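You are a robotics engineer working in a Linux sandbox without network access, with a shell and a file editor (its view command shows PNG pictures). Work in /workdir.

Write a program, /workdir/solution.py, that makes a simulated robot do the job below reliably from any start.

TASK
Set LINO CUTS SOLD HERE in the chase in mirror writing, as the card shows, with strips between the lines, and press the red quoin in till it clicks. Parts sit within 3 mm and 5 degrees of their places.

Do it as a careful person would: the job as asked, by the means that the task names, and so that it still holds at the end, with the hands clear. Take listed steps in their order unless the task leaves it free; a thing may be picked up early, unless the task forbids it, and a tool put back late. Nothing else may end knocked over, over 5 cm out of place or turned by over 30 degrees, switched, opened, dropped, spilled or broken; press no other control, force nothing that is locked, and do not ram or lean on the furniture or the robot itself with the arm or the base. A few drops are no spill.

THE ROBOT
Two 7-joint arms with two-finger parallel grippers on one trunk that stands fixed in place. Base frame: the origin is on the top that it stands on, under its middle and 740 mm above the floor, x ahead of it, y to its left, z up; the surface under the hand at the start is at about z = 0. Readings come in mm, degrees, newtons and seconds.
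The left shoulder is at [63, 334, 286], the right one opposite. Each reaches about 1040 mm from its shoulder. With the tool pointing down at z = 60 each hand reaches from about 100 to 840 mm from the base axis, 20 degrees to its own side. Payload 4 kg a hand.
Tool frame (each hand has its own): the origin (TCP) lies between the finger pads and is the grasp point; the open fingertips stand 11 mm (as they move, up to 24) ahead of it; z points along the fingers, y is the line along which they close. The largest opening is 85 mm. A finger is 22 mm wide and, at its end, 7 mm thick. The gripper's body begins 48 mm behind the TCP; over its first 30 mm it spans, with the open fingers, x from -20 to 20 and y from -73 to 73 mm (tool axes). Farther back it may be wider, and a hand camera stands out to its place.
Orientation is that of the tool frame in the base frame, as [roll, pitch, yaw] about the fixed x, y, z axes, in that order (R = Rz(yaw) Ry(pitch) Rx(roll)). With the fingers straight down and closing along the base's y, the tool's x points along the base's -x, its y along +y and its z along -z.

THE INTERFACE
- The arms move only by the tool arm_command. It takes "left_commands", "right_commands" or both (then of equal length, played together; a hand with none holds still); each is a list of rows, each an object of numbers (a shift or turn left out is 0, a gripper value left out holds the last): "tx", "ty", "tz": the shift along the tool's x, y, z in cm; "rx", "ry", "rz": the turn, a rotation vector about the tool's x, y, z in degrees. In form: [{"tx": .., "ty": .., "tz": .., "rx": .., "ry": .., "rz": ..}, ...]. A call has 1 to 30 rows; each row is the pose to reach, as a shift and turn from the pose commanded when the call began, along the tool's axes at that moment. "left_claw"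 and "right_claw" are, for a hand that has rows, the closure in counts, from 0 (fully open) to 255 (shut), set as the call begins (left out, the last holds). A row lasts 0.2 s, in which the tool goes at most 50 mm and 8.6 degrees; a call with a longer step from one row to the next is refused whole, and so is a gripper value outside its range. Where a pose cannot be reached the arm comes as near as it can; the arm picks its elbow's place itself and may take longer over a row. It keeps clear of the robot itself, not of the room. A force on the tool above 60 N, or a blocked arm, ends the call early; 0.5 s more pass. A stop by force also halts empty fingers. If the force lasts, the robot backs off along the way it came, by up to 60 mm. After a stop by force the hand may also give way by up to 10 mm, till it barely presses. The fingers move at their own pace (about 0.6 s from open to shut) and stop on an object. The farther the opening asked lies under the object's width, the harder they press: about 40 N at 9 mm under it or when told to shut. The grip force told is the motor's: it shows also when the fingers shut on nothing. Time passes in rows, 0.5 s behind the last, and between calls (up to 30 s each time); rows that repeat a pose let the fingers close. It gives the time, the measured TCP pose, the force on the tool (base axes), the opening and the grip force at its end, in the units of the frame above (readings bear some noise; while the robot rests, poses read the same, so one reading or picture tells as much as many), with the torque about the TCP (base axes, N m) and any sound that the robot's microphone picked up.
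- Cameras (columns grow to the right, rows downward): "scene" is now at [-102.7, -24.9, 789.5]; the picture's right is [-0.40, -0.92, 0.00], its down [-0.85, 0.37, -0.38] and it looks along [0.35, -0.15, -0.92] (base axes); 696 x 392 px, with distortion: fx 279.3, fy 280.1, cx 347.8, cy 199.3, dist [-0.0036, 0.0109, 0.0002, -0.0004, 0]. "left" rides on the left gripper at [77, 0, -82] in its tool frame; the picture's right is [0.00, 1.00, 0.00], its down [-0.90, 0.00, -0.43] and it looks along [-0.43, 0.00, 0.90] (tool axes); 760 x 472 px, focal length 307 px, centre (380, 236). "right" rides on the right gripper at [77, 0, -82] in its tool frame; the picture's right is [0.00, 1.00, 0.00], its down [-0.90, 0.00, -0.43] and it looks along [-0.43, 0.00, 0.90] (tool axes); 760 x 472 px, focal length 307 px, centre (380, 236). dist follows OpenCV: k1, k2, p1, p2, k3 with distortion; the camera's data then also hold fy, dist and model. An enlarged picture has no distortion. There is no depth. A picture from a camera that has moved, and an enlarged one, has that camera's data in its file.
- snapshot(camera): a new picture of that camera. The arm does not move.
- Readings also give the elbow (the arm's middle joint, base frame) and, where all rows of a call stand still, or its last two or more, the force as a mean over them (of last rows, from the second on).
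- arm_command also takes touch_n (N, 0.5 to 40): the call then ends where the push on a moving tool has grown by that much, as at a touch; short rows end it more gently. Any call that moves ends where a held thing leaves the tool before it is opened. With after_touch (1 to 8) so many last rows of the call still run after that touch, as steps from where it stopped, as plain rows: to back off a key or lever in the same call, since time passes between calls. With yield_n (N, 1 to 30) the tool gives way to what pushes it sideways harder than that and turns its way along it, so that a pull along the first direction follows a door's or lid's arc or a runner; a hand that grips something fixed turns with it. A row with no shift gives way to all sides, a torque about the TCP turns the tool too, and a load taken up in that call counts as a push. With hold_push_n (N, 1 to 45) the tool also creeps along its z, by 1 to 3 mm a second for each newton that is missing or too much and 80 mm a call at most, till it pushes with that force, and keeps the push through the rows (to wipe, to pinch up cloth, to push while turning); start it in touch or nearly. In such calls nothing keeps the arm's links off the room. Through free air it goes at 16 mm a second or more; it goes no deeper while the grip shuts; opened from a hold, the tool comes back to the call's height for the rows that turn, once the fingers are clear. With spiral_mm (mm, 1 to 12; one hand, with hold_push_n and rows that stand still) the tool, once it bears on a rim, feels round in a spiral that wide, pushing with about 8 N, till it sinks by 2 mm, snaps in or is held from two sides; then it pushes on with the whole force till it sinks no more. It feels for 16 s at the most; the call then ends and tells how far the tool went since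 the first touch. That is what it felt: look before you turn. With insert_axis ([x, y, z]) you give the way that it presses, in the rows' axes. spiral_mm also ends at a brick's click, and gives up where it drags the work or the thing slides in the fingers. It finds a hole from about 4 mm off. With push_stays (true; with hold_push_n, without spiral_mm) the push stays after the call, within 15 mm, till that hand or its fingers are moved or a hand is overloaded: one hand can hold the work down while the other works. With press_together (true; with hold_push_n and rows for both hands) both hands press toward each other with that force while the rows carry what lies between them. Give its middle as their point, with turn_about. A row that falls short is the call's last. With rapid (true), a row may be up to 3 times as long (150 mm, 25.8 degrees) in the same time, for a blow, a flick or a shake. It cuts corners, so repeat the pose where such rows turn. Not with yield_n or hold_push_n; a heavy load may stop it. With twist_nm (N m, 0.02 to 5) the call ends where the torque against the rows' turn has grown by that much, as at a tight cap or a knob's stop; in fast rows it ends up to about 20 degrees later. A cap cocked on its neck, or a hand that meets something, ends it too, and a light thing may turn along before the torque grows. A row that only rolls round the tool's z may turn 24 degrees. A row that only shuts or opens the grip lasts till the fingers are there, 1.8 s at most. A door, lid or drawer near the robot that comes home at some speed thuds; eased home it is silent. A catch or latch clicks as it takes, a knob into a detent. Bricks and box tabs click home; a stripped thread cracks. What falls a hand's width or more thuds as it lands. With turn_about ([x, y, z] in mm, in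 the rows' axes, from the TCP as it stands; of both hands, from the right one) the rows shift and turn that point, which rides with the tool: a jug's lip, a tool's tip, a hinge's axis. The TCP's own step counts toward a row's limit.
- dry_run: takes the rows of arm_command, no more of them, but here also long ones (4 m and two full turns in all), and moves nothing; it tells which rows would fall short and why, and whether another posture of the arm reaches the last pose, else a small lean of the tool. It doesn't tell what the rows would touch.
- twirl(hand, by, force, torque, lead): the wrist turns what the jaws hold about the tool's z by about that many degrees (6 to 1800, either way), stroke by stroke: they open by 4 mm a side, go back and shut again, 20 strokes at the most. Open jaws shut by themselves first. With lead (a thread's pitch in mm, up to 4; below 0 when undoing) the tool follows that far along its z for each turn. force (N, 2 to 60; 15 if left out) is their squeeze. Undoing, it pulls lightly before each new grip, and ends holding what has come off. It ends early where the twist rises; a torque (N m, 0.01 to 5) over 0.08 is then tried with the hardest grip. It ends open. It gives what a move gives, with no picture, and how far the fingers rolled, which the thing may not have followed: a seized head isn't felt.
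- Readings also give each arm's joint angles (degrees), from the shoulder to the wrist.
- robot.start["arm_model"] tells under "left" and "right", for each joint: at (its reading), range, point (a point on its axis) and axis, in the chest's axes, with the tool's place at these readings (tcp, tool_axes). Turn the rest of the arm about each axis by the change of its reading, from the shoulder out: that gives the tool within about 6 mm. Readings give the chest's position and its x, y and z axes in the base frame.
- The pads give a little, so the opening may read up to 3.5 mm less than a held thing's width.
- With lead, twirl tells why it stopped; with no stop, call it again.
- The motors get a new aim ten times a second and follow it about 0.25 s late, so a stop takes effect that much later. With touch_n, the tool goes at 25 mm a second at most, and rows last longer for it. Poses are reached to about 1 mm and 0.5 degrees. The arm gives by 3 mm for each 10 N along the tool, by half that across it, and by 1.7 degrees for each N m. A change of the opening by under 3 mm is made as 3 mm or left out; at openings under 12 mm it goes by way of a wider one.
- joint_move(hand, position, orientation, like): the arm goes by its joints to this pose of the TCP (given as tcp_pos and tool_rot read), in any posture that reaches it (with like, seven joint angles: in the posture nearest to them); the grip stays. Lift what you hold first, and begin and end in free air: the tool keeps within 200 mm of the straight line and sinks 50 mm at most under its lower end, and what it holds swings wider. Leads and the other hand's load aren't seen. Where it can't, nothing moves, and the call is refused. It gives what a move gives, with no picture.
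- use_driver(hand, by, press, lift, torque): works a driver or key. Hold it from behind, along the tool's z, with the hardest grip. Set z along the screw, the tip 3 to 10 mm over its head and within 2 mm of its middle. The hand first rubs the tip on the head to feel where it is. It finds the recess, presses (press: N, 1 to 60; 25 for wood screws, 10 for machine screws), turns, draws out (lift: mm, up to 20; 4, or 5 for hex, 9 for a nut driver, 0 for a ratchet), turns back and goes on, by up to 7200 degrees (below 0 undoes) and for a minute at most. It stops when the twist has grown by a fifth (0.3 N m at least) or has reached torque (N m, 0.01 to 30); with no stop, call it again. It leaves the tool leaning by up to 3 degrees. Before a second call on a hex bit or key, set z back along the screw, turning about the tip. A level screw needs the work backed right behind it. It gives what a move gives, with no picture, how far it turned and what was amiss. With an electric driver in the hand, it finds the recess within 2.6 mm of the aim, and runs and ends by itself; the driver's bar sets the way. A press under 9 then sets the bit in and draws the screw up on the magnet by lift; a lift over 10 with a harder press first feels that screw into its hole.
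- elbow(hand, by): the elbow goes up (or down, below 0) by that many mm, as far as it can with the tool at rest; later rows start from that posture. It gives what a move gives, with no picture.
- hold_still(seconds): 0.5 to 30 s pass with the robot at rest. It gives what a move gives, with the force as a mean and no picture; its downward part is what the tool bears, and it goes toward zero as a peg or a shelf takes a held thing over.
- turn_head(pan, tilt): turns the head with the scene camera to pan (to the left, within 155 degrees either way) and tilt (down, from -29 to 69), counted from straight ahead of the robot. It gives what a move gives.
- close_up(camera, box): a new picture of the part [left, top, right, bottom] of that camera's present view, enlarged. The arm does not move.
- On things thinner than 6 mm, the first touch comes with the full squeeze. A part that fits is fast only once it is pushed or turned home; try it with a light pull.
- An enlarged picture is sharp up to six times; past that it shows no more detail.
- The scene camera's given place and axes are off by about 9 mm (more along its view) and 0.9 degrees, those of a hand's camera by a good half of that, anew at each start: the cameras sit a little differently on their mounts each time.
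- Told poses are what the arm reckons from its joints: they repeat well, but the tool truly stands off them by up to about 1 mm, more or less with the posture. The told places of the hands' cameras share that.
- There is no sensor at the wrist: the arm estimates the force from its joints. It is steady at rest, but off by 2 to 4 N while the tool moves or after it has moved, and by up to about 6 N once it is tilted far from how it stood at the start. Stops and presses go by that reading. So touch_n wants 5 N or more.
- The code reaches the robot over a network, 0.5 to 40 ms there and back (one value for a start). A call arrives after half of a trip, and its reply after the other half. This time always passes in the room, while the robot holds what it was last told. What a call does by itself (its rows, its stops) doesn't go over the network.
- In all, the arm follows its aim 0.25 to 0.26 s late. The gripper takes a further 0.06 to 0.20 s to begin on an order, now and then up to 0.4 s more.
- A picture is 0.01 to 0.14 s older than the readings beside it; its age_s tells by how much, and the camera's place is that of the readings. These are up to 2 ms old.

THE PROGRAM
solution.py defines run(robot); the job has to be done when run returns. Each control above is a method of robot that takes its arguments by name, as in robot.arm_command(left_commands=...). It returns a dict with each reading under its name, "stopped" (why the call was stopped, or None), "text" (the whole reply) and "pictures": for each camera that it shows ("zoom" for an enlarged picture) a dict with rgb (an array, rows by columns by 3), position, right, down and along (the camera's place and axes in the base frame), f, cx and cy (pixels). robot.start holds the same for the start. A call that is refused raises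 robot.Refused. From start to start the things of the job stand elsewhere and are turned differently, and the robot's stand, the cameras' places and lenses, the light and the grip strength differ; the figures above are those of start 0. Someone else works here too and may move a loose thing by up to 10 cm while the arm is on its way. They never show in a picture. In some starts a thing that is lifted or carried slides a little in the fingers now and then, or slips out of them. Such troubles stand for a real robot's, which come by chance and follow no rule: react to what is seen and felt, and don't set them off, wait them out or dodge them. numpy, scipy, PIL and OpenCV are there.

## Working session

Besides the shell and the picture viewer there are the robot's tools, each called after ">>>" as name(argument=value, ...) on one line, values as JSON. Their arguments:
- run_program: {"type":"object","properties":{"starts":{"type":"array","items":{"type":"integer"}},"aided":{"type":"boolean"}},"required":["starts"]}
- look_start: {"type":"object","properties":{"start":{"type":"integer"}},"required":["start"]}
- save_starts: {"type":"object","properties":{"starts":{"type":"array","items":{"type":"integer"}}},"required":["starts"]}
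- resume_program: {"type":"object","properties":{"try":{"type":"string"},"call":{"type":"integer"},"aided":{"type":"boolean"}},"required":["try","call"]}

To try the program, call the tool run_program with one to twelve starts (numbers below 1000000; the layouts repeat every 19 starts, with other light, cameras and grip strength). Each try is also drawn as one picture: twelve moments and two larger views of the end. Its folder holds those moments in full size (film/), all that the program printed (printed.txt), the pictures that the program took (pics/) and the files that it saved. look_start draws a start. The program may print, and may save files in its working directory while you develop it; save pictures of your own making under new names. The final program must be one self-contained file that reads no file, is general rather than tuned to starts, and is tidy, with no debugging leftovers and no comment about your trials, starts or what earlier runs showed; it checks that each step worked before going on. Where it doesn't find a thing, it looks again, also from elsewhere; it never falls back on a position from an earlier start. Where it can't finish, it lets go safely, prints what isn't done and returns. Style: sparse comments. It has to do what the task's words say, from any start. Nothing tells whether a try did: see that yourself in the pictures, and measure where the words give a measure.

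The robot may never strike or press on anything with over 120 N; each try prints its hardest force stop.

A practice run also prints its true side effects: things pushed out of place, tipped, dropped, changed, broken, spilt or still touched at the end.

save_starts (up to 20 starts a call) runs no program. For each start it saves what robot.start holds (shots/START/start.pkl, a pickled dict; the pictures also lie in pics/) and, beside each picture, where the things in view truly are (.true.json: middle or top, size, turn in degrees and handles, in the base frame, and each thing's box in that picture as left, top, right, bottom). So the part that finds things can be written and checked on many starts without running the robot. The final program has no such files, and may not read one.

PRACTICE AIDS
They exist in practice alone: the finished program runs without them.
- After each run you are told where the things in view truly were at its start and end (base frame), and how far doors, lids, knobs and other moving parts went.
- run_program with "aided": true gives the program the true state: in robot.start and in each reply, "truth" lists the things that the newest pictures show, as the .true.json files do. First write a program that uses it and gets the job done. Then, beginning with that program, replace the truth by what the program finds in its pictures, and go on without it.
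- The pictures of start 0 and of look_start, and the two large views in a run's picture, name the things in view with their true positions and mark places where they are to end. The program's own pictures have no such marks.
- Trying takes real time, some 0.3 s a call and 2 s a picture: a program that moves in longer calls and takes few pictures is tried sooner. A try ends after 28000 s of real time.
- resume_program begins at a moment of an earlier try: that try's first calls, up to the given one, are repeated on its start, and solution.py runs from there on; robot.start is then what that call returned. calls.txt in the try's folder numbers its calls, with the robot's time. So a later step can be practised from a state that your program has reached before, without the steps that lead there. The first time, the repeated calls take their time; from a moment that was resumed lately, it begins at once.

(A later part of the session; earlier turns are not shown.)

```bash
cd /workdir && grep -v "\]     [lr] \|elbow" runs/059_start423/log.txt | awk '{ if (match($0,/\[[0-9]+/)) { n=substr($0,RSTART+1,RLENGTH-1)+0; if (n>=395) print } }' | cut -c1-220 | head -170
```

```text
[405 726s] survey -> S [ 427.72 -197.21   25.  ] slant 172 z [-0.12  0.07 -0.99]
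[405 726s] fetch S
[408 741s] approach right S [ 428.9 -197.9   34.9  106.5] tool [ 434. -214.   39.  -76.   47.   19.] open 54
[415 752s] approach -> True [ 428.9 -197.9   34.9  106.5] slant 172.0
[418 755s] put_down 
[430 775s] put_down -> [ 305.8 -140.    11.  -120. ] slant 90
[430 775s] survey S [ 300.75 -148.7    11.  ] slant 90
[441 793s] survey -> S [ 294.94 -159.39   13.  ] slant 180 z [ 0. -0. -1.]
[441 793s] fetch S
[445 813s] approach right S [ 294.9 -159.4   23.    62. ] tool [ 306. -165.   33.  152.   14.   26.] open 46
[452 825s] approach -> True [ 294.9 -159.4   23.    62. ] slant 180.0
[454 827s] PRINT Trying again: the fingers met something on their way down to the S.
[454 827s] take_stock 
[454 827s] empty_hand 
[461 834s] look_around scene
[463 836s] identify_stray wood [ 297. -153.   12.]
[463 837s] identify_stray -> S [ 294. -159.   23.   64.] slant 180.0
[463 837s] look_around -> 10 E(356,-682,130) L(466,-587,79) O(449,-457,136) H(315,-428,3) R(457,-47,-166) E(203,-4,-93) strip(385,-450,95) quoin(352,-593,82) D(161,-425,33) S(294,-159,64,z23,s180) unclear []
[465 840s]   SET strip [-0.  0.  0.] 0 
[465 840s] look_around right
[466 842s] look_around -> 9 E(356,-682,130) L(466,-587,79) O(449,-457,136) H(315,-428,3) R(457,-47,-166) E(203,-4,-93) strip(379,-452,95) quoin(352,-594,82) S(294,-159,64,z23,s180) unclear []
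[466 842s] take_stock -> done 10
[466 842s] search ['D']
[467 845s] look_around scene
[468 846s] look_around -> 9 E(356,-682,130) L(466,-587,79) O(449,-457,136) H(315,-428,3) R(457,-47,-166) E(203,-4,-93) strip(379,-452,95) quoin(352,-594,82) S(294,-159,64,z23,s180) unclear []
[470 849s] look_around right
[471 850s] look_around -> 9 E(356,-682,130) L(466,-587,79) O(449,-457,137) H(315,-428,3) R(457,-47,-166) E(203,-4,-93) strip(378,-451,95) quoin(352,-594,82) S(294,-159,64,z23,s180) unclear []
[472 852s] look_around right
[474 855s] identify_stray wood [-78. -99.  12.]
[474 856s] look_around -> 9 E(357,-682,130) L(467,-587,79) O(448,-457,136) H(314,-427,3) R(457,-47,-166) E(203,-4,-93) strip(378,-451,95) quoin(351,-594,82) S(294,-159,64,z23,s180) unclear [[-78.0, -99.0]]
[475 857s] look_around right
[476 859s] look_around -> 9 E(356,-684,129) L(467,-589,79) O(449,-458,137) H(314,-429,3) R(456,-47,-166) E(203,-4,-93) strip(378,-451,95) quoin(351,-595,82) S(294,-159,64,z23,s180) unclear []
[477 861s] look_around right
[478 862s] look_around -> 9 E(356,-684,129) L(467,-589,79) O(449,-458,137) H(315,-430,3) R(456,-47,-166) E(201,-4,-94) strip(378,-451,95) quoin(351,-595,82) S(294,-159,64,z23,s180) unclear []
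[480 864s] look_around right
[481 866s] look_around -> 9 E(356,-684,129) L(467,-589,79) O(449,-458,137) H(315,-430,3) R(456,-47,-166) E(201,-4,-94) strip(378,-451,95) quoin(351,-595,82) S(294,-159,64,z23,s180) unclear []
[484 870s] look_around right
[485 872s] look_around -> 9 E(358,-681,130) L(467,-586,79) O(449,-458,137) H(315,-426,4) R(456,-47,-166) E(201,-4,-94) strip(379,-450,95) quoin(352,-593,82) S(294,-159,64,z23,s180) unclear []
[486 874s] look_around right
[488 877s] identify_stray wood [ 390. -429.   12.]
[488 878s] look_around -> 9 E(358,-681,130) L(467,-586,79) O(448,-458,137) H(315,-426,4) R(456,-47,-166) E(201,-4,-94) strip(378,-453,95) quoin(352,-593,82) S(294,-159,64,z23,s180) unclear [[390.0, -429.0]]
[489 879s] look_around right
[490 881s] look_around -> 9 E(357,-682,130) L(466,-587,79) O(448,-456,136) H(314,-427,3) R(456,-47,-166) E(201,-4,-94) strip(378,-451,95) quoin(351,-594,82) S(294,-159,64,z23,s180) unclear []
[491 884s] look_around right
[492 885s] look_around -> 9 E(357,-682,130) L(466,-587,79) O(448,-456,136) H(314,-427,3) R(456,-49,-167) E(201,-4,-94) strip(378,-451,95) quoin(351,-594,82) S(294,-159,64,z23,s180) unclear []
[493 887s] look_around right
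[496 890s] identify_stray wood [ 393. -462.   12.]
[496 891s] identify_stray wood [ 390. -438.   12.]
[496 891s] look_around -> 9 E(357,-682,130) L(465,-588,79) O(447,-458,137) H(314,-427,3) R(456,-49,-167) E(201,-4,-94) strip(377,-452,95) quoin(351,-594,82) S(294,-159,64,z23,s180) unclear [[393.0, -462.0], [390.0, -438.
[497 894s] look_around right
[498 895s] look_around -> 9 E(357,-682,130) L(465,-588,79) O(447,-458,137) H(314,-427,3) R(456,-49,-167) E(201,-4,-94) strip(377,-452,95) quoin(351,-594,82) S(294,-159,64,z23,s180) unclear []
[499 897s] look_around right
[500 898s] look_around -> 9 E(358,-680,130) L(465,-588,79) O(447,-458,137) H(314,-427,3) R(456,-49,-167) E(201,-4,-94) strip(377,-452,95) quoin(351,-594,82) S(294,-159,64,z23,s180) unclear []
[501 900s] look_around right
[502 902s] look_around -> 9 E(356,-682,130) L(465,-587,79) O(447,-457,136) H(313,-427,3) R(456,-49,-167) E(201,-4,-94) strip(377,-451,95) quoin(351,-594,82) S(294,-159,64,z23,s180) unclear []
[503 904s] look_around right
[504 905s] look_around -> 9 E(356,-681,130) L(465,-586,79) O(447,-457,136) H(313,-427,3) R(456,-49,-167) E(201,-4,-94) strip(377,-451,95) quoin(350,-593,82) S(294,-159,64,z23,s180) unclear []
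[506 910s] look_around right
[507 911s] look_around -> 9 E(356,-681,130) L(465,-586,79) O(447,-457,136) H(313,-427,3) R(456,-49,-167) E(203,-4,-93) strip(377,-451,95) quoin(350,-593,82) S(294,-159,64,z23,s180) unclear []
[509 916s] look_around right
[510 917s] look_around -> 9 E(356,-680,130) L(465,-586,79) O(447,-457,136) H(313,-427,3) R(456,-49,-167) E(203,-4,-93) strip(377,-451,95) quoin(350,-593,82) S(294,-159,64,z23,s180) unclear []
[511 919s] look_around right
[512 921s] look_around -> 9 E(355,-681,131) L(465,-587,79) O(447,-457,136) H(313,-427,3) R(456,-49,-167) E(203,-4,-93) strip(377,-451,95) quoin(351,-594,83) S(294,-159,64,z23,s180) unclear []
[519 927s] look_around right
[520 928s] look_around -> 9 E(355,-681,131) L(465,-587,79) O(447,-457,136) H(313,-427,3) R(456,-49,-167) E(203,-4,-93) strip(377,-451,95) quoin(351,-594,83) S(294,-159,64,z23,s180) unclear []
[529 936s] look_around right
[530 938s] look_around -> 9 E(355,-680,130) L(465,-587,79) O(447,-457,136) H(313,-427,3) R(456,-49,-167) E(203,-4,-93) strip(377,-451,95) quoin(350,-593,82) S(294,-159,64,z23,s180) unclear []
[531 939s] look_around right
[532 940s] look_around -> 9 E(355,-680,130) L(465,-587,79) O(447,-457,136) H(313,-427,3) R(456,-49,-167) E(203,-4,-93) strip(377,-451,95) quoin(350,-593,82) S(294,-159,64,z23,s180) unclear []
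[533 942s] look_around right
[534 944s] look_around -> 9 E(355,-680,129) L(465,-587,79) O(447,-457,136) H(313,-427,3) R(456,-49,-167) E(203,-4,-93) strip(377,-451,95) quoin(350,-593,82) S(294,-159,64,z23,s180) unclear []
[535 946s] look_around right
[536 948s] look_around -> 9 E(355,-680,129) L(465,-587,79) O(447,-457,136) H(313,-427,3) R(456,-49,-167) E(203,-4,-93) strip(377,-451,95) quoin(350,-593,82) S(294,-159,64,z23,s180) unclear []
[547 958s] look_around right
[549 960s] identify_stray wood [-75. 102.  12.]
[549 961s] look_around -> 9 E(355,-680,129) L(465,-587,79) O(447,-457,136) H(313,-427,3) R(456,-49,-167) E(203,-4,-93) strip(377,-451,95) quoin(350,-593,82) S(294,-159,64,z23,s180) unclear [[-75.0, 102.0]]
[549 961s] search ['S', 'O', 'L', 'D', 'strip', 'H', 'E', 'R', 'quoin']
[562 974s] look_around scene
[568 979s] identify_stray wood [ 297. -153.   12.]
[568 980s] identify_stray -> D [ 296. -157.   23.   62.] slant 180.0
[568 980s] look_around -> 9 E(360,-683,130) L(469,-588,79) O(450,-457,137) H(317,-428,4) R(456,-48,-166) E(202,-4,-93) strip(380,-451,96) quoin(354,-594,83) D(296,-157,62,z23,s180) unclear []
[570 983s] look_around right
[571 985s] look_around -> 9 E(360,-683,130) L(469,-588,79) O(449,-457,137) H(315,-428,3) R(456,-48,-166) E(202,-4,-93) strip(379,-451,95) quoin(352,-594,82) D(296,-157,62,z23,s180) unclear []
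[572 987s] look_around right
[574 990s] identify_stray wood [ -78. -102.   12.]
[574 991s] look_around -> 9 E(357,-682,130) L(467,-587,79) O(449,-457,136) H(314,-427,3) R(456,-48,-166) E(202,-4,-93) strip(378,-451,95) quoin(351,-594,82) D(296,-157,62,z23,s180) unclear [[-78.0, -102.0]]
[575 992s] look_around right
[576 994s] look_around -> 9 E(357,-684,130) L(467,-589,79) O(449,-458,137) H(314,-429,3) R(456,-48,-166) E(202,-4,-93) strip(378,-451,95) quoin(351,-595,82) D(296,-157,62,z23,s180) unclear []
[577 996s] look_around right
[578 997s] look_around -> 9 E(357,-684,130) L(467,-589,79) O(449,-458,137) H(316,-429,3) R(456,-48,-166) E(201,-4,-93) strip(378,-451,95) quoin(351,-595,82) D(296,-157,62,z23,s180) unclear []
[581 1000s] look_around right
[582 1001s] look_around -> 9 E(357,-684,130) L(467,-589,79) O(449,-458,137) H(316,-429,3) R(456,-48,-166) E(201,-4,-93) strip(378,-451,95) quoin(351,-595,82) D(296,-157,62,z23,s180) unclear []
[585 1004s] look_around right
[586 1006s] look_around -> 9 E(358,-681,130) L(468,-586,79) O(449,-458,137) H(315,-426,3) R(456,-48,-166) E(201,-4,-93) strip(379,-450,95) quoin(352,-593,82) D(296,-157,62,z23,s180) unclear []
[587 1008s] look_around right
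[589 1011s] identify_stray wood [ 393. -459.   12.]
[589 1011s] identify_stray wood [ 390. -426.   12.]
[589 1011s] look_around -> 9 E(358,-681,130) L(468,-586,79) O(448,-459,136) H(315,-426,3) R(456,-48,-166) E(201,-4,-93) strip(378,-453,95) quoin(352,-593,82) D(296,-157,62,z23,s180) unclear [[393.0, -459.0], [390.0, -426
[590 1014s] look_around right
[591 1016s] look_around -> 9 E(357,-681,130) L(466,-586,79) O(448,-456,136) H(314,-427,3) R(456,-48,-166) E(201,-4,-93) strip(378,-450,95) quoin(351,-593,82) D(296,-157,62,z23,s180) unclear []
[592 1019s] look_around right
[593 1020s] look_around -> 9 E(357,-681,130) L(466,-586,79) O(448,-456,136) H(314,-427,3) R(456,-49,-167) E(201,-4,-93) strip(378,-450,95) quoin(351,-593,82) D(296,-157,62,z23,s180) unclear []
[594 1022s] look_around right
[597 1024s] identify_stray wood [ 393. -465.   12.]
[597 1025s] identify_stray wood [ 390. -438.   12.]
[597 1025s] look_around -> 9 E(357,-681,130) L(465,-588,79) O(447,-458,136) H(314,-427,3) R(456,-49,-167) E(201,-4,-93) strip(377,-452,95) quoin(351,-593,82) D(296,-157,62,z23,s180) unclear [[393.0, -465.0], [390.0, -438
[598 1027s] look_around right
[599 1028s] look_around -> 9 E(357,-681,130) L(465,-588,79) O(447,-458,136) H(314,-427,3) R(456,-49,-167) E(201,-4,-93) strip(377,-452,95) quoin(351,-593,82) D(296,-157,62,z23,s180) unclear []
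[600 1030s] look_around right
[601 1031s] look_around -> 9 E(357,-680,130) L(465,-588,79) O(447,-458,136) H(314,-427,3) R(456,-49,-167) E(201,-4,-93) strip(377,-452,95) quoin(351,-593,82) D(296,-157,62,z23,s180) unclear []
[602 1033s] look_around right
[603 1035s] look_around -> 9 E(356,-682,130) L(465,-587,79) O(447,-457,136) H(313,-428,3) R(456,-49,-167) E(201,-4,-93) strip(378,-451,95) quoin(351,-594,82) D(296,-157,62,z23,s180) unclear []
[604 1037s] look_around right
[605 1039s] look_around -> 9 E(356,-680,130) L(465,-586,79) O(447,-457,136) H(313,-426,3) R(456,-49,-167) E(201,-4,-93) strip(377,-450,95) quoin(350,-593,82) D(296,-157,62,z23,s180) unclear []
[607 1044s] look_around right
[608 1045s] look_around -> 9 E(356,-680,130) L(465,-586,79) O(447,-457,136) H(313,-426,3) R(456,-49,-167) E(203,-4,-93) strip(377,-450,95) quoin(350,-593,82) D(296,-157,62,z23,s180) unclear []
[610 1050s] look_around right
[611 1051s] look_around -> 9 E(356,-680,130) L(465,-586,79) O(447,-457,136) H(313,-426,3) R(456,-49,-167) E(203,-4,-93) strip(377,-450,95) quoin(350,-593,82) D(296,-157,62,z23,s180) unclear []
[612 1053s] look_around right
[613 1055s] look_around -> 9 E(355,-681,130) L(465,-587,79) O(447,-456,136) H(313,-426,3) R(456,-49,-167) E(203,-4,-93) strip(377,-451,95) quoin(351,-594,83) D(296,-157,62,z23,s180) unclear []
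[620 1062s] look_around right
[621 1063s] look_around -> 9 E(355,-681,130) L(465,-587,79) O(447,-456,136) H(313,-426,3) R(456,-49,-167) E(203,-4,-93) strip(377,-451,95) quoin(351,-594,83) D(296,-157,62,z23,s180) unclear []
[632 1073s] look_around right
[633 1075s] look_around -> 9 E(355,-680,130) L(465,-587,79) O(447,-456,136) H(313,-426,3) R(456,-49,-167) E(203,-4,-93) strip(377,-451,95) quoin(350,-593,82) D(296,-157,62,z23,s180) unclear []
[634 1077s] look_around right
[635 1078s] look_around -> 9 E(355,-680,130) L(465,-587,79) O(447,-456,136) H(313,-426,3) R(456,-49,-167) E(203,-4,-93) strip(377,-451,95) quoin(350,-593,82) D(296,-157,62,z23,s180) unclear []
[636 1079s] look_around right
[637 1081s] look_around -> 9 E(355,-680,130) L(465,-587,79) O(447,-456,136) H(313,-426,3) R(456,-49,-167) E(203,-4,-93) strip(377,-451,95) quoin(350,-593,82) D(296,-157,62,z23,s180) unclear []
[638 1082s] look_around right
[639 1084s] look_around -> 9 E(355,-680,130) L(465,-587,79) O(447,-456,136) H(313,-426,3) R(456,-49,-167) E(203,-4,-93) strip(377,-451,95) quoin(350,-593,82) D(296,-157,62,z23,s180) unclear []
[649 1093s] look_around right
[651 1095s] identify_stray wood [-78.  51.  12.]
[651 1095s] identify_stray wood [-78. 144.  12.]
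[651 1096s] identify_stray wood [-81. 243.  12.]
[651 1096s] look_around -> 9 E(355,-680,130) L(465,-587,79) O(447,-456,136) H(313,-426,3) R(456,-49,-167) E(203,-4,-93) strip(377,-451,95) quoin(350,-593,82) D(296,-157,62,z23,s180) unclear [[-78.0, 51.0], [-78.0, 144.0]
[659 1104s] look_around right
[660 1106s] look_around -> 9 E(355,-680,130) L(465,-587,79) O(447,-456,136) H(313,-426,3) R(456,-49,-167) E(203,-4,-93) strip(377,-451,95) quoin(350,-593,82) D(296,-157,62,z23,s180) unclear []
[660 1106s] search ['S', 'O', 'L', 'D', 'strip', 'H', 'E', 'R', 'quoin']
[661 1108s] look_around scene
[667 1114s] identify_stray wood [ 297. -153.   12.]
[667 1116s] identify_stray -> D [ 296. -157.   23.   62.] slant 180.0
[667 1116s] look_around -> 9 E(360,-683,130) L(469,-588,79) O(450,-457,137) H(317,-428,4) R(456,-48,-166) E(202,-4,-93) strip(380,-451,96) quoin(354,-594,83) D(296,-157,62,z23,s180) unclear []
[669 1120s] look_around right
[670 1122s] look_around -> 9 E(360,-683,130) L(469,-588,79) O(449,-457,137) H(315,-428,3) R(456,-48,-166) E(202,-4,-93) strip(379,-451,95) quoin(352,-594,82) D(296,-157,62,z23,s180) unclear []
[671 1124s] look_around right
[673 1127s] identify_stray wood [ -78. -102.   12.]
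[673 1128s] look_around -> 9 E(357,-682,130) L(467,-587,79) O(449,-456,136) H(314,-427,3) R(456,-48,-166) E(202,-4,-93) strip(378,-451,95) quoin(351,-594,82) D(296,-157,62,z23,s180) unclear [[-78.0, -102.0]]
[674 1129s] look_around right
[675 1132s] look_around -> 9 E(356,-685,130) L(467,-589,79) O(449,-458,137) H(314,-429,3) R(456,-48,-166) E(202,-4,-93) strip(378,-451,95) quoin(351,-595,82) D(296,-157,62,z23,s180) unclear []
[676 1133s] look_around right
[677 1135s] look_around -> 9 E(356,-685,130) L(467,-589,79) O(449,-458,137) H(316,-430,3) R(456,-48,-166) E(201,-4,-94) strip(378,-451,95) quoin(351,-595,82) D(296,-157,62,z23,s180) unclear []
[682 1138s] look_around right
[683 1139s] look_around -> 9 E(356,-685,130) L(467,-589,79) O(449,-458,137) H(316,-430,3) R(456,-48,-166) E(201,-4,-94) strip(378,-451,95) quoin(351,-595,82) D(296,-157,62,z23,s180) unclear []
[687 1143s] look_around right
[688 1145s] look_around -> 9 E(358,-681,130) L(468,-586,79) O(449,-458,137) H(315,-426,4) R(456,-48,-166) E(201,-4,-94) strip(379,-450,95) quoin(352,-593,82) D(296,-157,62,z23,s180) unclear []
[689 1148s] look_around right
[691 1150s] identify_stray wood [ 393. -459.   12.]
[691 1150s] identify_stray wood [ 390. -414.   12.]
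[691 1150s] look_around -> 9 E(358,-681,130) L(468,-586,79) O(448,-458,137) H(315,-426,4) R(456,-48,-166) E(201,-4,-94) strip(378,-452,95) quoin(352,-593,82) D(296,-157,62,z23,s180) unclear [[393.0, -459.0], [390.0, -414
[692 1152s] look_around right
[693 1154s] look_around -> 9 E(356,-681,130) L(466,-586,79) O(448,-456,136) H(314,-427,4) R(456,-48,-166) E(201,-4,-94) strip(378,-451,95) quoin(351,-593,82) D(296,-157,62,z23,s180) unclear []
[694 1156s] look_around right
[695 1157s] look_around -> 9 E(356,-681,130) L(466,-586,79) O(448,-456,136) H(314,-427,4) R(456,-49,-167) E(201,-4,-94) strip(378,-451,95) quoin(351,-593,82) D(296,-157,62,z23,s180) unclear []
[696 1159s] look_around right
[698 1161s] identify_stray wood [ 390. -444.   12.]
[698 1162s] look_around -> 9 E(356,-681,130) L(465,-588,80) O(447,-458,136) H(314,-427,4) R(456,-49,-167) E(201,-4,-94) strip(377,-452,95) quoin(351,-593,82) D(296,-157,62,z23,s180) unclear [[390.0, -444.0]]
[699 1164s] look_around right
[700 1166s] look_around -> 9 E(356,-681,130) L(465,-588,80) O(447,-458,136) H(314,-427,4) R(456,-49,-167) E(201,-4,-94) strip(377,-452,95) quoin(351,-593,82) D(296,-157,62,z23,s180) unclear []
[701 1167s] look_around right
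[702 1168s] look_around -> 9 E(358,-680,130) L(465,-588,80) O(447,-458,136) H(314,-427,4) R(456,-49,-167) E(201,-4,-94) strip(377,-452,95) quoin(351,-593,82) D(296,-157,62,z23,s180) unclear []
```

```bash
cd /workdir && grep -v "\]     [lr] \|elbow" runs/059_start423/log.txt | awk '{ if (match($0,/\[[0-9]+/)) { n=substr($0,RSTART+1,RLENGTH-1)+0; if (n>=312 && n<=410) print } }' | cut -c1-250; ls runs/059_start423; ls runs/059_start423/pics | awk -F_ '$1>=320 && $1<=470' | grep png | tr '\n' ' '
```

```text
[316 578s]   SET strip [ 0.  0. -0.] 0 
[316 578s] approach left S [240.9  69.8   0.   91.2] tool [241.  67.  37.  91.  -0.   0.] open 54
[318 581s] approach -> True [241.1  69.8   0.   91.4] slant 0.0
[321 584s] place S
[322 585s]   HELD first S [-0.12  0.71  0.   -0.   -0.   -0.04] [0.89]
[325 604s] PRINT Trying again: the S slipped out of the fingers.
[325 604s] take_stock 
[325 604s] empty_hand 
[329 614s] look_around scene
[331 617s] identify_stray wood [ 186. -408.   12.]
[331 617s] identify_stray -> S [ 179.9 -416.3   11.    64. ] slant 90.0
[331 617s] look_around -> 10 E(356,-682,130) L(466,-587,79) O(448,-456,137) H(314,-427,4) R(458,-48,-166) E(203,-4,-93) strip(378,-451,95) quoin(351,-594,82) D(161,-420,42) S(180,-416,64,z11,s90) unclear []
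[333 620s]   SET strip [-0.  0.  0.] 0 
[333 620s] look_around right
[334 622s] look_around -> 10 E(356,-682,130) L(466,-587,79) O(449,-457,136) H(315,-428,3) R(458,-48,-166) E(203,-4,-93) strip(379,-451,95) quoin(352,-593,82) D(158,-427,32) S(180,-416,64,z11,s90) unclear []
[334 622s] take_stock -> done 10
[334 623s] survey S [ 184.25 -407.3    11.  ] slant 90
[352 642s] survey -> S [ 177.4  -412.01   13.  ] slant 180 z [ 0. -0. -1.]
[352 642s] fetch S
[357 653s] approach right S [ 177.4 -412.    23.    46. ] tool [ 166. -424.   28.   46.   32.  -31.] open 54
[364 661s] approach -> True [ 177.4 -412.    23.    46. ] slant 180.0
[367 664s] put_down 
[392 704s] put_down -> [ 430.8 -210.    11.   120. ] slant 90
[392 704s] survey S [ 425.75 -201.3    11.  ] slant 90
[405 726s] survey -> S [ 427.72 -197.21   25.  ] slant 172 z [-0.12  0.07 -0.99]
[405 726s] fetch S
[408 741s] approach right S [ 428.9 -197.9   34.9  106.5] tool [ 434. -214.   39.  -76.   47.   19.] open 54
calls.txt
film
film.png
log.txt
pics
poses.pkl
printed.txt
solution.py
320_left.png 325_zoom.png 329_left.png 330_zoom.png 335_left.png 338_left.png 343_zoom.png 347_left.png 348_zoom.png 358_left.png 360_left.png 364_zoom.png 372_scene.png 373_scene.png 374_zoom.png 376_right.png 377_right.png 380_right.png 382_right.png 385_right.png 395_right.png 401_scene.png 408_right.png 440_right.png 442_right.png 448_right.png 451_right.png 454_scene.png 461_right.png 
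```

```bash
cd /workdir && cat dev/lib.py | head -80; cat dev/h.py
```

```text
import glob,pickle,json,time,sys
for _f in sorted(glob.glob('/workdir/dev/src/*.py')): exec(compile(open(_f).read(),_f,'exec'))
View.__init__.__defaults__=(Room(),)
def room_of(B):
    r=Room(); r.boards=B; return r
np.set_printoptions(suppress=True,precision=2,linewidth=200)
def truth(s):
    th={}
    for c in ['scene','left','right']:
        for x in json.load(open(f'/workdir/shots/{s}/pics/000_{c}.true.json'))['things']: th[(x['name'],tuple(x['centre']))]=x
    return [(x['name'].split()[1].upper() if 'letter' in x['name'] else x['name'].split()[1],frame(*x['centre'][:2],0,x['yaw'])) for x in th.values()]
def start(s): return pickle.load(open(f'/workdir/shots/{s}/start.pkl','rb'))
def draw(im,view,pts,col=(0,0,255),s=1):
    for u,v in (view.project(pts)+.5)*s-.5: cv2.circle(im,(int(round(u*16)),int(round(v*16))),12,col,-1,cv2.LINE_AA,4)
def montage(ims,cols,name='a.png'):
    H=max(i.shape[0] for i in ims);W=max(i.shape[1] for i in ims)
    ims=[np.pad(i,((0,H-i.shape[0]),(0,W-i.shape[1]),(0,0))) for i in ims]
    while len(ims)%cols: ims.append(ims[0]*0)
    cv2.imwrite('/workdir/pics/'+name,np.vstack([np.hstack(ims[k:k+cols]) for k in range(0,len(ims),cols)]))
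def loadpic(path):
    p=json.load(open(path.replace('.png','.json'))); p['rgb']=cv2.imread(path)[:,:,::-1].copy(); return p
def picmap(run):
    calls=[int(l.split()[0]) for l in open(f'/workdir/runs/{run}/calls.txt') if l.split()[-1] in('snapshot','close_up')]
    files=sorted([f for f in glob.glob(f'/workdir/runs/{run}/pics/*.png') if not f.split('/')[-1].startswith('000')],key=lambda f:int(f.split('/')[-1].split('_')[0]))
    return dict(zip(calls,files))
exec(open('/workdir/dev/lib.py').read())
import re
def ctx(run):
    L=open(f'/workdir/runs/{run}/log.txt').read().splitlines(); M=picmap(run); fix={}; side=None
    for l in L:
        if m:=re.search(r'calibrate_hand (left|right)',l): side=m[1]
        if m:=re.search(r'calibrate_hand -> \[(.*?)\] \[(.*?)\]',l): fix[side]=np.array(m[1].split(),float); c=np.array(m[2].split(),float); chase=frame(*c)
        if m:=re.search(r'get_bearings -> scene \[(.*?)\] boards (.*) wall \[(.*?)\]',l): fix['scene']=np.array(m[1].split(),float); B={k:frame(*v) for k,v in eval(m[2],dict(array=np.array)).items()}; wall=frame(*np.array(m[3].split(),float))
    moves=[]; RM=room_of(B); RM.chase=chase; RM.wall=wall
    for l in L:
        if m:=re.match(r"\[(\d+) \d+s\]     ([lr]) \d+ (?:\{.*?\})? \[(.*?)\] \[(.*?)\] F .* gap ([\d.]+)",l):
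            moves.append((int(m[1]),dict(l='left',r='right')[m[2]],frame(*eval(m[3]),*eval(m[4])[::-1]),float(m[5])))
    def view(call):
        f=M[call]; p=loadpic(f); cam=f.split('_')[-1][:-4]; wide=max(k for k in M if k<=call and 'zoom' not in M[k]); 
        P=pickle.load(open(f'/workdir/runs/{run}/poses.pkl','rb')); cam=P[call][1]['camera']
        wide=max(k for k in M if k<=call and M[k].endswith(cam+'.png')); g=white_balance(loadpic(M[wide])['rgb'])
        if cam=='scene': return View(p,fix[cam],g,RM),None
        _,_,tool,gap=[m for m in moves if m[0]<call and m[1]==cam][-1]
        v=View(dict(p,position=apply(tool,CAMERA)),fix.get(cam,np.zeros(6)),np.ones(3,np.float32) if g is None else g,RM); v.hide_fingers(tool,gap); return v,tool
    return dict(room=RM,view=view,L=L,M=M,chase=chase,B=B,wall=wall,fix=fix,moves=moves)
```

```bash
cd /workdir && cat dev/src/b_vision.py
```

```text
# ---------------------------------------------------------------- vision

# How far a fitted pose may shift and turn.
LEVEL, ASKEW, GRIPPED = (15, 15, 0, 0, 0, 30), (15, 15, 12, 20, 20, 30), (5, 1.5, 0, 0, 0, 5)
UNCALIBRATED, TILTING = (50, 50, 10, 1, 1, 30), (15, 15, 2, 1, 1, 30)


def white_balance(rgb):
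    """Gains that bring the green table to a standard colour; None if too little of it shows."""
    pixels = cv2.blur(rgb, (3, 3))[::3, ::3].reshape(-1, 3).astype(np.float32)
    red, green, blue = np.log(pixels.T + 4)
    greenness = (green - (red + blue) / 2) * (abs(red - blue) < 0.5) * (green > 3.6)
    most = np.percentile(greenness, 92)
    if most < 0.1:
        return None
    return np.float32([135, 160, 128]) / np.median(pixels[greenness > most - 0.07], axis=0)


def colours(rgb):
    """Soft masks of the colours that matter."""
    red, green, blue = np.moveaxis(rgb + 4, -1, 0)
    a, b = np.log(red / green), np.log(blue / green)
    table = np.minimum(ramp(-a, 0.05, 0.11), ramp(-b, 0.06, 0.14))
    warm, hue = ramp(a - b, 0.22, 0.4) * (1 - table), (green - blue) / np.maximum(red - blue, 1)
    grey, yellow, crimson = 1 - table - warm, ramp(hue, 0.42, 0.5), ramp(-hue, -0.24, -0.16)
    return dict(table=table, wood=warm * yellow, strip=warm * (1 - yellow - crimson), quoin=warm * crimson,
                grey=grey, dark=grey * ramp(-green, -175, -145), paper=grey * ramp(green, 105, 145),
                glare=grey * ramp(green, 130, 160) * ramp(a - b, 0.07, 0.14), bright=(red - 0.6 * blue) / 160)


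class View:
    """A picture with its camera, corrected by `fix` in the camera's own axes."""

    def __init__(self, picture, fix, gains, room):
        self.rgb, self.room = picture["rgb"].astype(np.float32) * gains, room
        # What is overexposed bleeds over its edges, which shifts them and makes them less true.
        self.burnt = np.float32(ramp(np.float32(picture["rgb"]), 238, 252).sum(2))
        self.bleed = np.interp(gains[1], (0.72, 0.84), (1.5, 1))
        self.told = frame(*picture["position"])
        self.told[:3, :3] = np.column_stack([picture[axis] for axis in ("right", "down", "along")])
        self.pose = self.told @ twist(fix)
        self.focal = np.array([picture["f"], picture.get("fy", picture["f"])])
        self.centre = np.array([picture["cx"], picture["cy"]]) - 0.5
        self.radial = picture.get("dist", (0, 0))[:2]
        self.clear = np.zeros(self.rgb.shape[:2], np.float32)
        self.clear[2:-2, 2:-2] = 1

    def project(self, points, pose=None):
        pose = self.pose if pose is None else pose
        local = (points - pose[:3, 3]) @ pose[:3, :3]
        flat = local[..., :2] / np.maximum(local[..., 2:], 1)
        squared = np.minimum((flat ** 2).sum(-1, keepdims=True), 3)
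        flat = flat * (1 + self.radial[0] * squared + self.radial[1] * squared ** 2)
        return np.clip(flat * self.focal + self.centre, -9000, 9000)

    def hide_fingers(self, tool, gap):
        tip = fingertip(gap)
        profile = [(11, 0, tip), (11, 8, tip), (9, 16, tip - 12), (12, 0, tip - 38), (9, 22, tip - 36)]
        links = [(18, 12 - gap / 2, -55), (14, 38 - gap / 12, -55), (16, 0, tip - 40), (14, 26, tip - 36)]
        for side, shape in product((-1, 1), (profile, links)):
            points = apply(tool, [(s * x, side * (gap / 2 + y), z) for x, y, z in shape for s in (-1, 1)])
            cv2.fillConvexPoly(self.clear, cv2.convexHull(self.project(points).astype(np.int32)), 0)

    def shows(self, points):
        return sample(self.clear, self.project(np.atleast_2d(points))) > 0.99

    def unscreened(self, points):
        """Whether the lines of sight through these points miss all that could hide a loose part or pass for one."""
        free, eye = np.ones(points.shape[:-1], bool), self.pose[:3, 3]
        for inverse, low, high, margin in self.room.screens():
            start, rays = apply(inverse, eye), (points - eye) @ inverse[:3, :3].T + 1e-9
            lengths = np.sort([(low - start - margin) / rays, (high - start + margin) / rays], axis=0)
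            enter, leave = lengths[0].max(-1), lengths[1].min(-1)
            free &= (enter > leave) | (leave < 0) | (enter * (eye[2] - points[..., 2]) > eye[2])
        return free

    def share(self, colour, points):
        """How much of a colour these points show; none if most of them are hidden."""
        seen = self.shows(points)
        return colours(sample(self.rgb, self.project(points)))[colour][seen].mean() if seen.mean() > 0.3 else 0.0

    def at_height(self, points, height):
        """Where the lines of sight through these points have this height."""
        rays = self.pose[:3, 3] - points
        return points + rays * (height - points[..., 2:]) / rays[..., 2:]

    def grain(self, point):
        """Millimetres to a pixel at this point."""
        return max((point - self.pose[:3, 3]) @ self.pose[:3, 2], 1) / self.focal[0]

    def from_above(self, centre, cells, step, only_loose=False):
        """Colour masks of the level plane through `centre`; rows run along y, columns along x."""
        ticks = [np.arange(-n, n + 1) * step for n in np.broadcast_to(cells, 2)]
        x, y = np.meshgrid(*ticks)
        points = np.dstack([x, y, 0 * x]) + centre
        pixels = self.project(points)
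        soft = cv2.GaussianBlur(self.rgb, (0, 0), float(np.clip(0.35 * step / self.grain(centre), 0.5, 4)))
        seen = sample(self.clear, pixels) * (not only_loose or self.unscreened(points))
        masks = {name: mask * seen for name, mask in colours(sample(soft, pixels)).items()}
        return dict(masks, seen=seen, points=points)

    def edge_points(self, edges, pose, reach):
        """Looks for the model's edges within `reach`: model points, their pixels, normals, share found."""
        normals = np.c_[edges[:, 2:4], np.zeros(len(edges))]
        eye = relative(pose, self.pose)[:2, 3]
        facing = ((eye - edges[:, :2]) * edges[:, 2:4]).sum(1) > 0
        model = np.c_[edges[:, :2], np.where(facing, edges[:, 4], edges[:, 5])]
        usable = np.isfinite(model[:, 2])
        model, normals, mix, power = model[usable], normals[usable], edges[usable, 6:9], edges[usable, 9, None, None]
        pixels = self.project(apply(pose, model))
        tangent = unit(self.project(apply(pose, model + np.cross(normals, [0, 0, 1]))) - pixels)
        across = tangent[:, ::-1] * [1, -1]
        scale = ((self.project(apply(pose, model + normals)) - pixels) * across).sum(1)
        across, span = across * np.sign(scale)[:, None], np.maximum(abs(scale) * reach, 1.5 * self.bleed)
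        steps = np.arange(-2 * int(span.max(initial=0).clip(0, 60)) - 10, 0) / 2
        steps = np.r_[steps, 0, -steps[::-1]]
        line = pixels[:, None] + steps[:, None] * across[:, None]
        within = abs(steps) <= span[:, None]
        visible = ((sample(self.clear, line) > 0.99) | ~within).all(1)
        profile = sum(sample(self.rgb, line + k * tangent[:, None]) for k in (-1.5, -0.5, 0.5, 1.5)) / 4
        contrast, slope = (gaussian_filter1d(np.einsum("nsc,nc->ns", values, mix), 2.2, axis=1, order=1)
                           for values in (profile, profile ** power))
        best, rows = np.where(within, slope, -np.inf).argmax(1), np.arange(len(model))
        before, peak, after = (slope[rows, np.clip(best + k, 0, len(steps) - 1)] for k in (-1, 0, 1))
        found = visible & (peak >= before) & (peak >= after) & (contrast[rows, best] > 0.7)
        offset = steps[best] + 0.25 * (before - after) / np.minimum(before - 2 * peak + after, -1e-6)
        pixels = pixels + offset[:, None] * across
        pixels += 0.45 * across * np.diff(sample(self.burnt, pixels[:, None] + [[-2.5], [2.5]] * across[:, None]))
        return model[found], pixels[found], across[found], visible

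    def fit(self, edges, pose, reaches, freedom=LEVEL):
        """Moves the pose so that the edges lie on the picture's; gives it and the share that agree."""
        freedom, change = np.array(freedom, float), np.zeros(6)
        grain = self.grain(pose[:3, 3])
        noise = self.bleed * max(0.35, 0.08 / grain)
        for reach in reaches:
            model, pixels, across, visible = self.edge_points(edges, pose @ twist(change), reach)
            if len(model) < 15:
                return pose, 0.0

            def misfit(vector):
                return ((self.project(apply(pose @ twist(vector), model)) - pixels) * across).sum(1)

            for spread in np.maximum(np.array([1, 0.5, 0.25, 0.1]) * reach / grain, 2 * noise):
                errors = misfit(change)
                jacobian = np.column_stack([(misfit(change + 0.01 * axis) - errors) / 0.01 for axis in np.eye(6)])
                weights = 0.1 / noise ** 2 / (1 + (errors / spread) ** 2) ** 2
                stiffness = 1 / np.maximum(freedom, 1e-5) ** 2
                normal = jacobian.T @ (weights[:, None] * jacobian) + np.diag(stiffness)
                change = change - np.linalg.solve(normal, jacobian.T @ (weights * errors) + stiffness * change)
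        agree = (abs(misfit(change)) < self.bleed * max(0.9, 0.45 / grain)).sum()
        return pose @ twist(change), agree / max(visible.sum(), 0.4 * len(visible))


def fit_part(view, kind, pose, reaches, freedom):
    """Like View.fit; the top and the foot of a long part's end look alike, so both readings are tried."""
    edges = part_edges(kind)
    pose, share = view.fit(edges, pose, reaches, freedom)
    if kind in WIDTH:
        return pose, share
    fits = [view.fit(edges, pose @ frame(x=shift), (1.2, reaches[-1]), freedom) for shift in (0, -1.6, 1.6, -3.2, 3.2)]
    return max(fits, key=lambda fit: fit[1])


def stencil(kind, x, y):
    """What the colour masks should show over a thing: (mask's name, values, where they count)."""
    def within(half_x, half_y):
        return np.minimum(ramp(half_x - abs(x), -1, 1), ramp(half_y - abs(y), -1, 1))

    if kind == "chase":
        around, whole = within(OUTER[0] + 20, OUTER[1] + 20), within(*OUTER)
        return [("table", 1 - whole, around), ("dark", whole, around - within(*INNER)),
                ("quoin", within(*INNER) * (y < MARK), whole)]
    half_x, half_y = SIZE[kind][0] / 2, SIZE[kind][1] / 2
    if kind in WIDTH:
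        ink = sample(cv2.GaussianBlur(glyph(kind), (0, 0), 8), np.dstack([x, y]) * 10 + 200)
        return [("bright", 1 - ink, within(half_x - 0.5, half_y - 0.5)), ("grey", ink, np.hypot(x, y) < 20)]
    return [(kind, within(half_x + 2, half_y + 2), within(half_x + 14, half_y + 14))]


@lru_cache(None)
def templates(kinds, cells, step):
    x, y = np.meshgrid(*[np.arange(-cells, cells + 1) * step] * 2)
    labels = [(kind, yaw) for kind in kinds for yaw in range(0, 180 if kind in SYMMETRIC else 360, 5)]
    layers = {}
    for kind, yaw in labels:
        c, s = np.cos(np.radians(yaw)), np.sin(np.radians(yaw))
        for name, values, weight in stencil(kind, c * x + s * y, c * y - s * x):
            weight = weight.ravel() / weight.sum()
            values = values.ravel() - values.ravel() @ weight
            layers.setdefault(name, []).append((weight * values / np.sqrt(weight @ values ** 2), weight))
    return labels, {name: np.array(pairs, np.float32).transpose(1, 2, 0).copy() for name, pairs in layers.items()}


def match(view, kinds, centre, half, slack, step):
    """The kind and pose that correlate best with the picture near `centre`, and how well."""
    cells, shifts = round(half / step), round(slack / step)
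    labels, layers = templates(kinds, cells, step)
    masks, score = view.from_above(centre, cells + shifts, step), 0
    for name, (values, weight) in layers.items():
        windows = np.lib.stride_tricks.sliding_window_view(masks[name], (2 * cells + 1,) * 2)
        windows = windows.reshape((2 * shifts + 1) ** 2, -1).astype(np.float32)
        variance = windows ** 2 @ weight - (windows @ weight) ** 2
        score = score + windows @ values / np.sqrt(variance + 2e-3) / len(layers)
    place, best = np.unravel_index(score.argmax(), score.shape)
    row, column = divmod(place, 2 * shifts + 1)
    kind, yaw = labels[best]
    return kind, frame(centre[0] + (column - shifts) * step, centre[1] + (row - shifts) * step, 0, yaw), score.max()


def on_chase(chase, points, margin=0.0):
    """Whether these points are over the chase or its handle."""
    x, y, _ = np.moveaxis(apply(np.linalg.inv(chase), points), -1, 0)
    length = np.where((abs(x) < HANDLE[0] + margin) & (y > 0), HANDLE[1], OUTER[1])
    return (abs(x) < OUTER[0] + margin) & (abs(y) < length + margin)


def spots(view, window, chase):
    """Places amid the table's green, or on the chase, that have the colour of a block, a strip or the quoin."""
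    low, high = window
    masks = view.from_above(np.r_[(low + high) / 2, 12], np.ceil((high - low) / 6).astype(int), 3.0, only_loose=True)
    table = cv2.blur(masks["table"], (31, 31)) / np.maximum(cv2.blur(masks["seen"], (31, 31)), 0.2)
    table[on_chase(chase, masks["points"])] = 1
    found = []
    for name, least, spacing in (("wood", 0.2, 11), ("strip", 0.25, 21), ("quoin", 0.25, 21)):
        density = cv2.GaussianBlur(masks[name], (0, 0), 3)
        peaks = (density == maximum_filter(density, spacing)) & (density > least) & (table > 0.25)
        found += [(name, point) for point in masks["points"][peaks]]
    return found


def identify(view, kinds, point, floor=0):
    """The part of one of these kinds that stands face up at a spot, or None; on the chase it may be askew."""
    if kinds == ("quoin",):
        _, share, pose, kind = lyings([view], kinds, point, (floor,))[0]
        likely, reaches = share > 0.35 and slant(pose) < 45, (4, 2, 1.2)
    else:
        height, window = (7, (66, 48, 3.0)) if "strip" in kinds else (21.5, (21, 13.5, 1.5))
        reaches = (7, 4, 2, 1.2) if "strip" in kinds else (2.5, 1.5, 1)
        kind, pose, score = match(view, kinds, np.r_[point[:2], floor + height], *window)
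        likely, pose = score > (0.3 if floor else 0.55), frame(z=floor) @ pose
    if not likely:
        return None
    poses = [pose @ frame(yaw=yaw) for yaw in (range(0, 180, 30) if kind == "O" else [0])]
    fits = [fit_part(view, kind, pose, reaches, LEVEL) for pose in poses]
    fits += [fit_part(view, kind, pose, (4, *reaches), ASKEW) for pose in poses if floor]
    pose, share = max(fits, key=lambda fit: fit[1] + 0.1 * (abs(fit[0][2, 3] - floor) < 1e-3))
    x, y, z = SIZE[kind]
    whole = view.shows(apply(pose, [(i * x / 2, j * y / 3, z) for i, j in product((-1, 1), repeat=2)]))
    part = Part(kind, pose)
    if share < 0.55 or whole.sum() < 3 or any(other.distance(part.middle()) < 0 for other in view.room.set_parts()):
        return None
    return part


def silhouette(kind, pose, eye, centre, cells, step):
    """A part as it shows on the level plane through `centre`: its body as 1, its letter or knob as 2."""
    def pixels(points):
        rays = apply(pose, points) - eye
        flat = eye + rays * (centre[2] - eye[2]) / rays[:, 2:]
        return np.round(16 * ((flat - centre)[:, :2] / step + cells)).astype(np.int32)

    picture = np.zeros((2 * cells + 1,) * 2, np.uint8)
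    body = cv2.convexHull(pixels(corners(SIZE[kind])))
    cv2.fillConvexPoly(picture, body, 1, shift=4)
    if kind == "quoin":
        knob = np.maximum(corners(KNOB), (-np.inf, -np.inf, SIZE[kind][2]))
        cv2.fillConvexPoly(picture, cv2.convexHull(pixels(knob)), 2, shift=4)
    if kind in WIDTH:
        lines = [pixels(np.c_[line, [(BODY + FACE) / 2] * len(line)]) for line in strokes(kind)]
        cv2.polylines(picture, lines, False, 2, round(3 / step), shift=4)
    if apply(np.linalg.inv(pose), eye)[2] < SIZE[kind][2]:
        cv2.fillConvexPoly(picture, body, 1, shift=4)
    return picture


def cover(views, kind, poses, slack, step):
    """Of these poses, shifted by up to `slack`, the one that explains most colour: that area, its share, the pose."""
    centre = Part(kind, poses[0]).middle()
    cells, shifts = round((36 if kind in WIDTH else 70) / step), round(slack / step)
    scores, areas = np.zeros((len(poses), 2 * shifts + 1, 2 * shifts + 1)), np.full(len(poses), 1e-6)
    for view in views:
        masks, eye = view.from_above(centre, cells + shifts, step, only_loose=True), view.pose[:3, 3]
        glare = masks["glare"] * (kind in WIDTH)
        evidence = np.float32(2 * np.array([masks[colour_of(kind)] + glare, masks["grey"] - glare]) - masks["seen"])
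        if kind == "quoin":
            # Red counts for less where the chase's own mark shows.
            bed = apply(np.linalg.inv(view.room.chase), view.at_height(masks["points"], BED))
            evidence[0, box_distance(bed, (-INNER[0], -INNER[1], 0), (INNER[0], MARK, RIM)) < 2] *= 0.5
        cell = (step * eye[2] / (eye[2] - centre[2])) ** 2
        for index, pose in enumerate(poses):
            picture = silhouette(kind, pose, eye, centre, cells, step)
            areas[index] += cell * np.count_nonzero(picture)
            for value, layer in enumerate(evidence, 1):
                scores[index] += cell * cv2.matchTemplate(layer, np.float32(picture == value), cv2.TM_CCORR)
    index, row, column = np.unravel_index(scores.argmax(), scores.shape)
    shift = frame((column - shifts) * step, (row - shifts) * step)
    return scores.max(), scores.max() / areas[index], shift @ poses[index]


def cover_near(views, part, slack, changes=None):
    """Like cover, over small changes of a part's pose about its middle: turns on the spot, unless others are given."""
    pivot = frame(*part.middle())
    changes = changes or [frame(yaw=yaw) for yaw in range(-12, 13, 2)]
    return cover(views, part.kind, [pivot @ change @ relative(pivot, part.pose) for change in changes], slack, 1.0)


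def lyings(views, kinds, point, floors):
    """Like cover, for each of these kinds in every stance and on every floor, best first; the kind is told last."""
    results = []
    for kind, floor in product(kinds, floors):
        place = views[0].at_height(point, floor + 12)
        for lying in stances(kind):
            poses = [frame(*place[:2], floor, yaw) @ lying for yaw in range(0, 360, 10)]
            rough = cover(views, kind, poses, 18 if kind in WIDTH else 48, 2.0)[2]
            results.append((*cover_near(views, Part(kind, rough), 4), kind))
    return sorted(results, key=lambda result: -result[0])


def locate(views, kinds, point):
    """The part that views from several sides show at a point, however it lies or leans; or None."""
    floors = views[0].room.floors(point)
    results = lyings(views, kinds, point, floors)[:4]
    for _, _, pose, kind in results[:4 if len(floors) > 1 else 1]:
        for size in (14, 14, 7, 7, 3, 3):
            changes = [twist(size * np.array([0, 0, z / 4, *turn])) for z, *turn in product((0, -1, 1), repeat=4)]
            area, share, pose = cover_near(views, Part(kind, pose), 4, changes)
        results.append((area / 1.05, share, pose, kind))
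    _, share, pose, kind = max(results, key=lambda result: result[0])
    return Part(kind, pose) if share > 0.4 else None


def find_again(view, part):
    """Brings a part's pose up to date; whether the view shows it near where it was."""
    if not view.room.lies_level(part):
        # One view tells less than the survey did, so it only counts where the part has clearly moved.
        _, share, pose = cover_near([view], part, 14)
        part.pose = pose if share > 0.6 and apart(pose, part.pose) > 5 else part.pose
        return share > 0.25
    if part.stands_on_table():
        seen = identify(view, kinds_of(colour_of(part.kind)), part.middle())
    else:
        seen = identify(view, (part.kind,), part.middle(), BED)
    if seen is None:
        pose, share = view.fit(part_edges(part.kind), part.pose, (2.5, 1.5, 1))
        seen = Part(part.kind, pose) if share > 0.7 else None
    if seen is None or seen.kind != part.kind:
        return False
    turned = part.kind in SYMMETRIC and relative(part.pose, seen.pose)[0, 0] < 0
    part.pose = seen.pose @ frame(yaw=180 * turned)
    return True


def sits_at(view, kind, place):
    """Whether the view shows such a part seated at this place in the chase."""
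    def band(colour, half, y, z):
        return view.share(colour, apply(place, [(x, y, z) for x in np.linspace(-half, half, 41)])) > 0.6

    if kind == "strip":
        return band("strip", 40, 0, 12) and any(band("grey", 40, -10.5, z) for z in (0, 12))
    if kind == "quoin":
        # Its place is marked in red, so it is known by its bright knob.
        return all(band("paper", 18, y, KNOB[2]) for y in (-2.5, 2.5))
    fits = [view.fit(letter_edges(kind), place @ frame(y=-back), (3, 2, 1.2), (5, 5, 0, 0, 0, 3)) for back in (0, 4)]
    pose, share = max(fits, key=lambda fit: fit[1])
    x, y, _, _, _, yaw = abs(untwist(relative(place, pose)))
    return share > 0.5 and x < 2.6 and y < 2.4 and yaw < (8 if kind in "COS" else 4.5)


def find_chase(view, near=None, filled_to=INNER[1]):
    """The chase's pose, sought near a place or else at every red spot; None if it does not show."""
    if near is None:
        masks = view.from_above(np.array([450.0, 0, 6]), (130, 170), 5.0)
        density = cv2.GaussianBlur(masks["quoin"], (0, 0), 3) * cv2.blur(masks["dark"], (15, 15))
        places = masks["points"][(density == maximum_filter(density, 25)) & (density > 0.04)]
    else:
        places = [near[:3, 3]]
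    matches = [match(view, ("chase",), np.r_[place[:2], 12], 150, 126, 6.0) for place in places]
    _, pose, score = max(matches, key=lambda found: found[2], default=(None, None, 0))
    if score < 0.5:
        return None
    pose, share = view.fit(chase_edges(filled_to), pose, (9, 9, 5, 3, 1.5), UNCALIBRATED)
    return frame(*view.at_height(pose[:3, 3], 0), yaw_of(pose)) if share > 0.45 else None


def find_board(view, name):
    """The pose of a leaning board, sought where paper meets table, and how well it fits."""
    above = view.from_above(np.array([500.0, 0, 3]), (160, 200), 5.0)
    foot = (cv2.blur(above["paper"], (9, 9)) > 0.1) & (cv2.blur(above["table"], (9, 9)) > 0.15)
    if name == "card":
        foot &= cv2.blur(above["quoin"], (41, 41)) > 0.02
    places = above["points"][::2, ::2][foot[::2, ::2]] * [1, 1, 0]
    masks, counts, turns = colours(cv2.GaussianBlur(view.rgb, (0, 0), 0.6)), view.clear.copy(), np.arange(0, 360, 4)
    if name == "sheet" and "card" in view.room.boards:
        # The card may hide some of the sheet, and stands about in line with it.
        card = view.room.boards["card"]
        cv2.fillConvexPoly(counts, cv2.convexHull(view.project(board_corners("card", card)).astype(np.int32)), 0)
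        turns = turns[abs(wrap(turns - yaw_of(card))) < 25]
        places = places[abs(apply(np.linalg.inv(card), places)[:, 1]) < 130]

    def scores(origins, yaws, blur):
        total, marks = 0, board_marks(name)
        for colour, sign, points in marks:
            layer = np.float32(sign * (2 * masks[colour] - 1) * counts)
            layer = cv2.GaussianBlur(layer, (0, 0), blur * view.focal[0] / 280)
            pixels = (view.project(origins[:, None] + apply(frame(yaw=yaw), points)) for yaw in yaws)
            total = total + np.array([sample(layer, some).mean(1) for some in pixels]) / len(marks)
        return total

    def refined(origin, yaw):
        for blur, step in ((0.7, 3), (0.3, 1)):
            origins = origin + step * np.array(list(product(range(-6, 7), range(-6, 7), [0])))
            yaws = yaw + step * np.arange(-2, 2.1, 0.5)
            fine = scores(origins, yaws, blur)
            row, column = np.unravel_index(fine.argmax(), fine.shape)
            origin, yaw = origins[column], yaws[row]
        return frame(*origin, yaw), fine.max()

    found = [(None, 0)]
    if len(places):
        coarse = scores(places, turns, 1.5)
        for _ in range(6):
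            row, column = np.unravel_index(coarse.argmax(), coarse.shape)
            found.append(refined(places[column], turns[row]))
            coarse[:, np.linalg.norm(places - places[column], axis=1) < 50] = -1
    return max(found, key=lambda result: result[1])


def table_map(view):
    """Where the table's bare top shows, and the points of that map."""
    masks = view.from_above(np.array([400.0, 0, 0]), (200, 240), 5.0)
    bare = cv2.morphologyEx((masks["table"] > 0.4).astype(np.uint8), cv2.MORPH_OPEN, np.ones((5, 5), np.uint8))
    count, labels, stats, _ = cv2.connectedComponentsWithStats(bare)
    large = [label for label in range(1, count) if stats[label, cv2.CC_STAT_AREA] > 800]
    return np.isin(labels, large).astype(np.uint8), masks["points"]


def table_outline(view):
    bare, points = table_map(view)
    return cv2.approxPolyDP(cv2.convexHull(points[bare > 0][:, :2].astype(np.float32)), 7, True)[:, 0]


def find_wall(view, boards):
    """The wall stands at the table's edge behind the boards; its frame's y points into it."""
    outline = table_outline(view)
    sides = np.roll(outline, -1, axis=0) - outline
    beyond = outline + sides / 2 + 25 * unit(sides)[:, ::-1] * [1, -1]
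    lengths = np.linalg.norm(sides, axis=1) * view.shows(np.c_[beyond, np.zeros(len(beyond))])
    yaws = yaw_of(next(iter(boards.values()))) + np.arange(-35, 35, 0.5)
    off = wrap(4 * (np.degrees(np.arctan2(sides[:, 1], sides[:, 0])) - yaws[:, None])) / 4
    turn = frame(yaw=yaws[(np.exp(-(off / 2.5) ** 2) @ lengths).argmax()])
    tops = [board_corners(name, pose)[:, :2] for name, pose in boards.items()]
    return turn @ frame(y=(np.vstack([outline] + tops) @ turn[:2, 1]).max())


def calibrate(views, seen, known=None):
    """The camera's correction, the chase's pose and the misfit, from views and the chase as each shows it."""
    edges, chase = chase_edges(), seen[0] if known is None else known
    unknown, spread = np.zeros(9), np.r_[[4] * 3, [0.7] * 3, [50 if known is None else 1e-3] * 3]

    def chase_at(values):
        return chase @ frame(values[6], values[7], 0, values[8])

    poses = [view.fit(edges, pose, (9, 9, 5, 3, 1.5), UNCALIBRATED)[0] for view, pose in zip(views, seen)]
    for reach in (2, 2, 1.2):
        found = [view.edge_points(edges, pose, reach)[:3] for view, pose in zip(views, poses)]

        def misfit(values):
            errors = []
            for view, (model, pixels, across) in zip(views, found):
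                expected = view.project(apply(chase_at(values), model), view.told @ twist(values[:6]))
                errors.append(((expected - pixels) * across).sum(1) * view.grain(chase[:3, 3]))
            return np.concatenate(errors)

        def cost(values):
            errors = misfit(values)
            return np.r_[errors / np.sqrt(1 + abs(errors) / 0.3), values / spread]

        unknown = least_squares(cost, unknown, x_scale=spread).x
        for view in views:
            view.pose = view.told @ twist(unknown[:6])
        poses = [view.fit(edges, chase_at(unknown), (3, 1.5))[0] for view in views]
    return unknown[:6], chase_at(unknown), np.percentile(abs(misfit(unknown)), 75)
```

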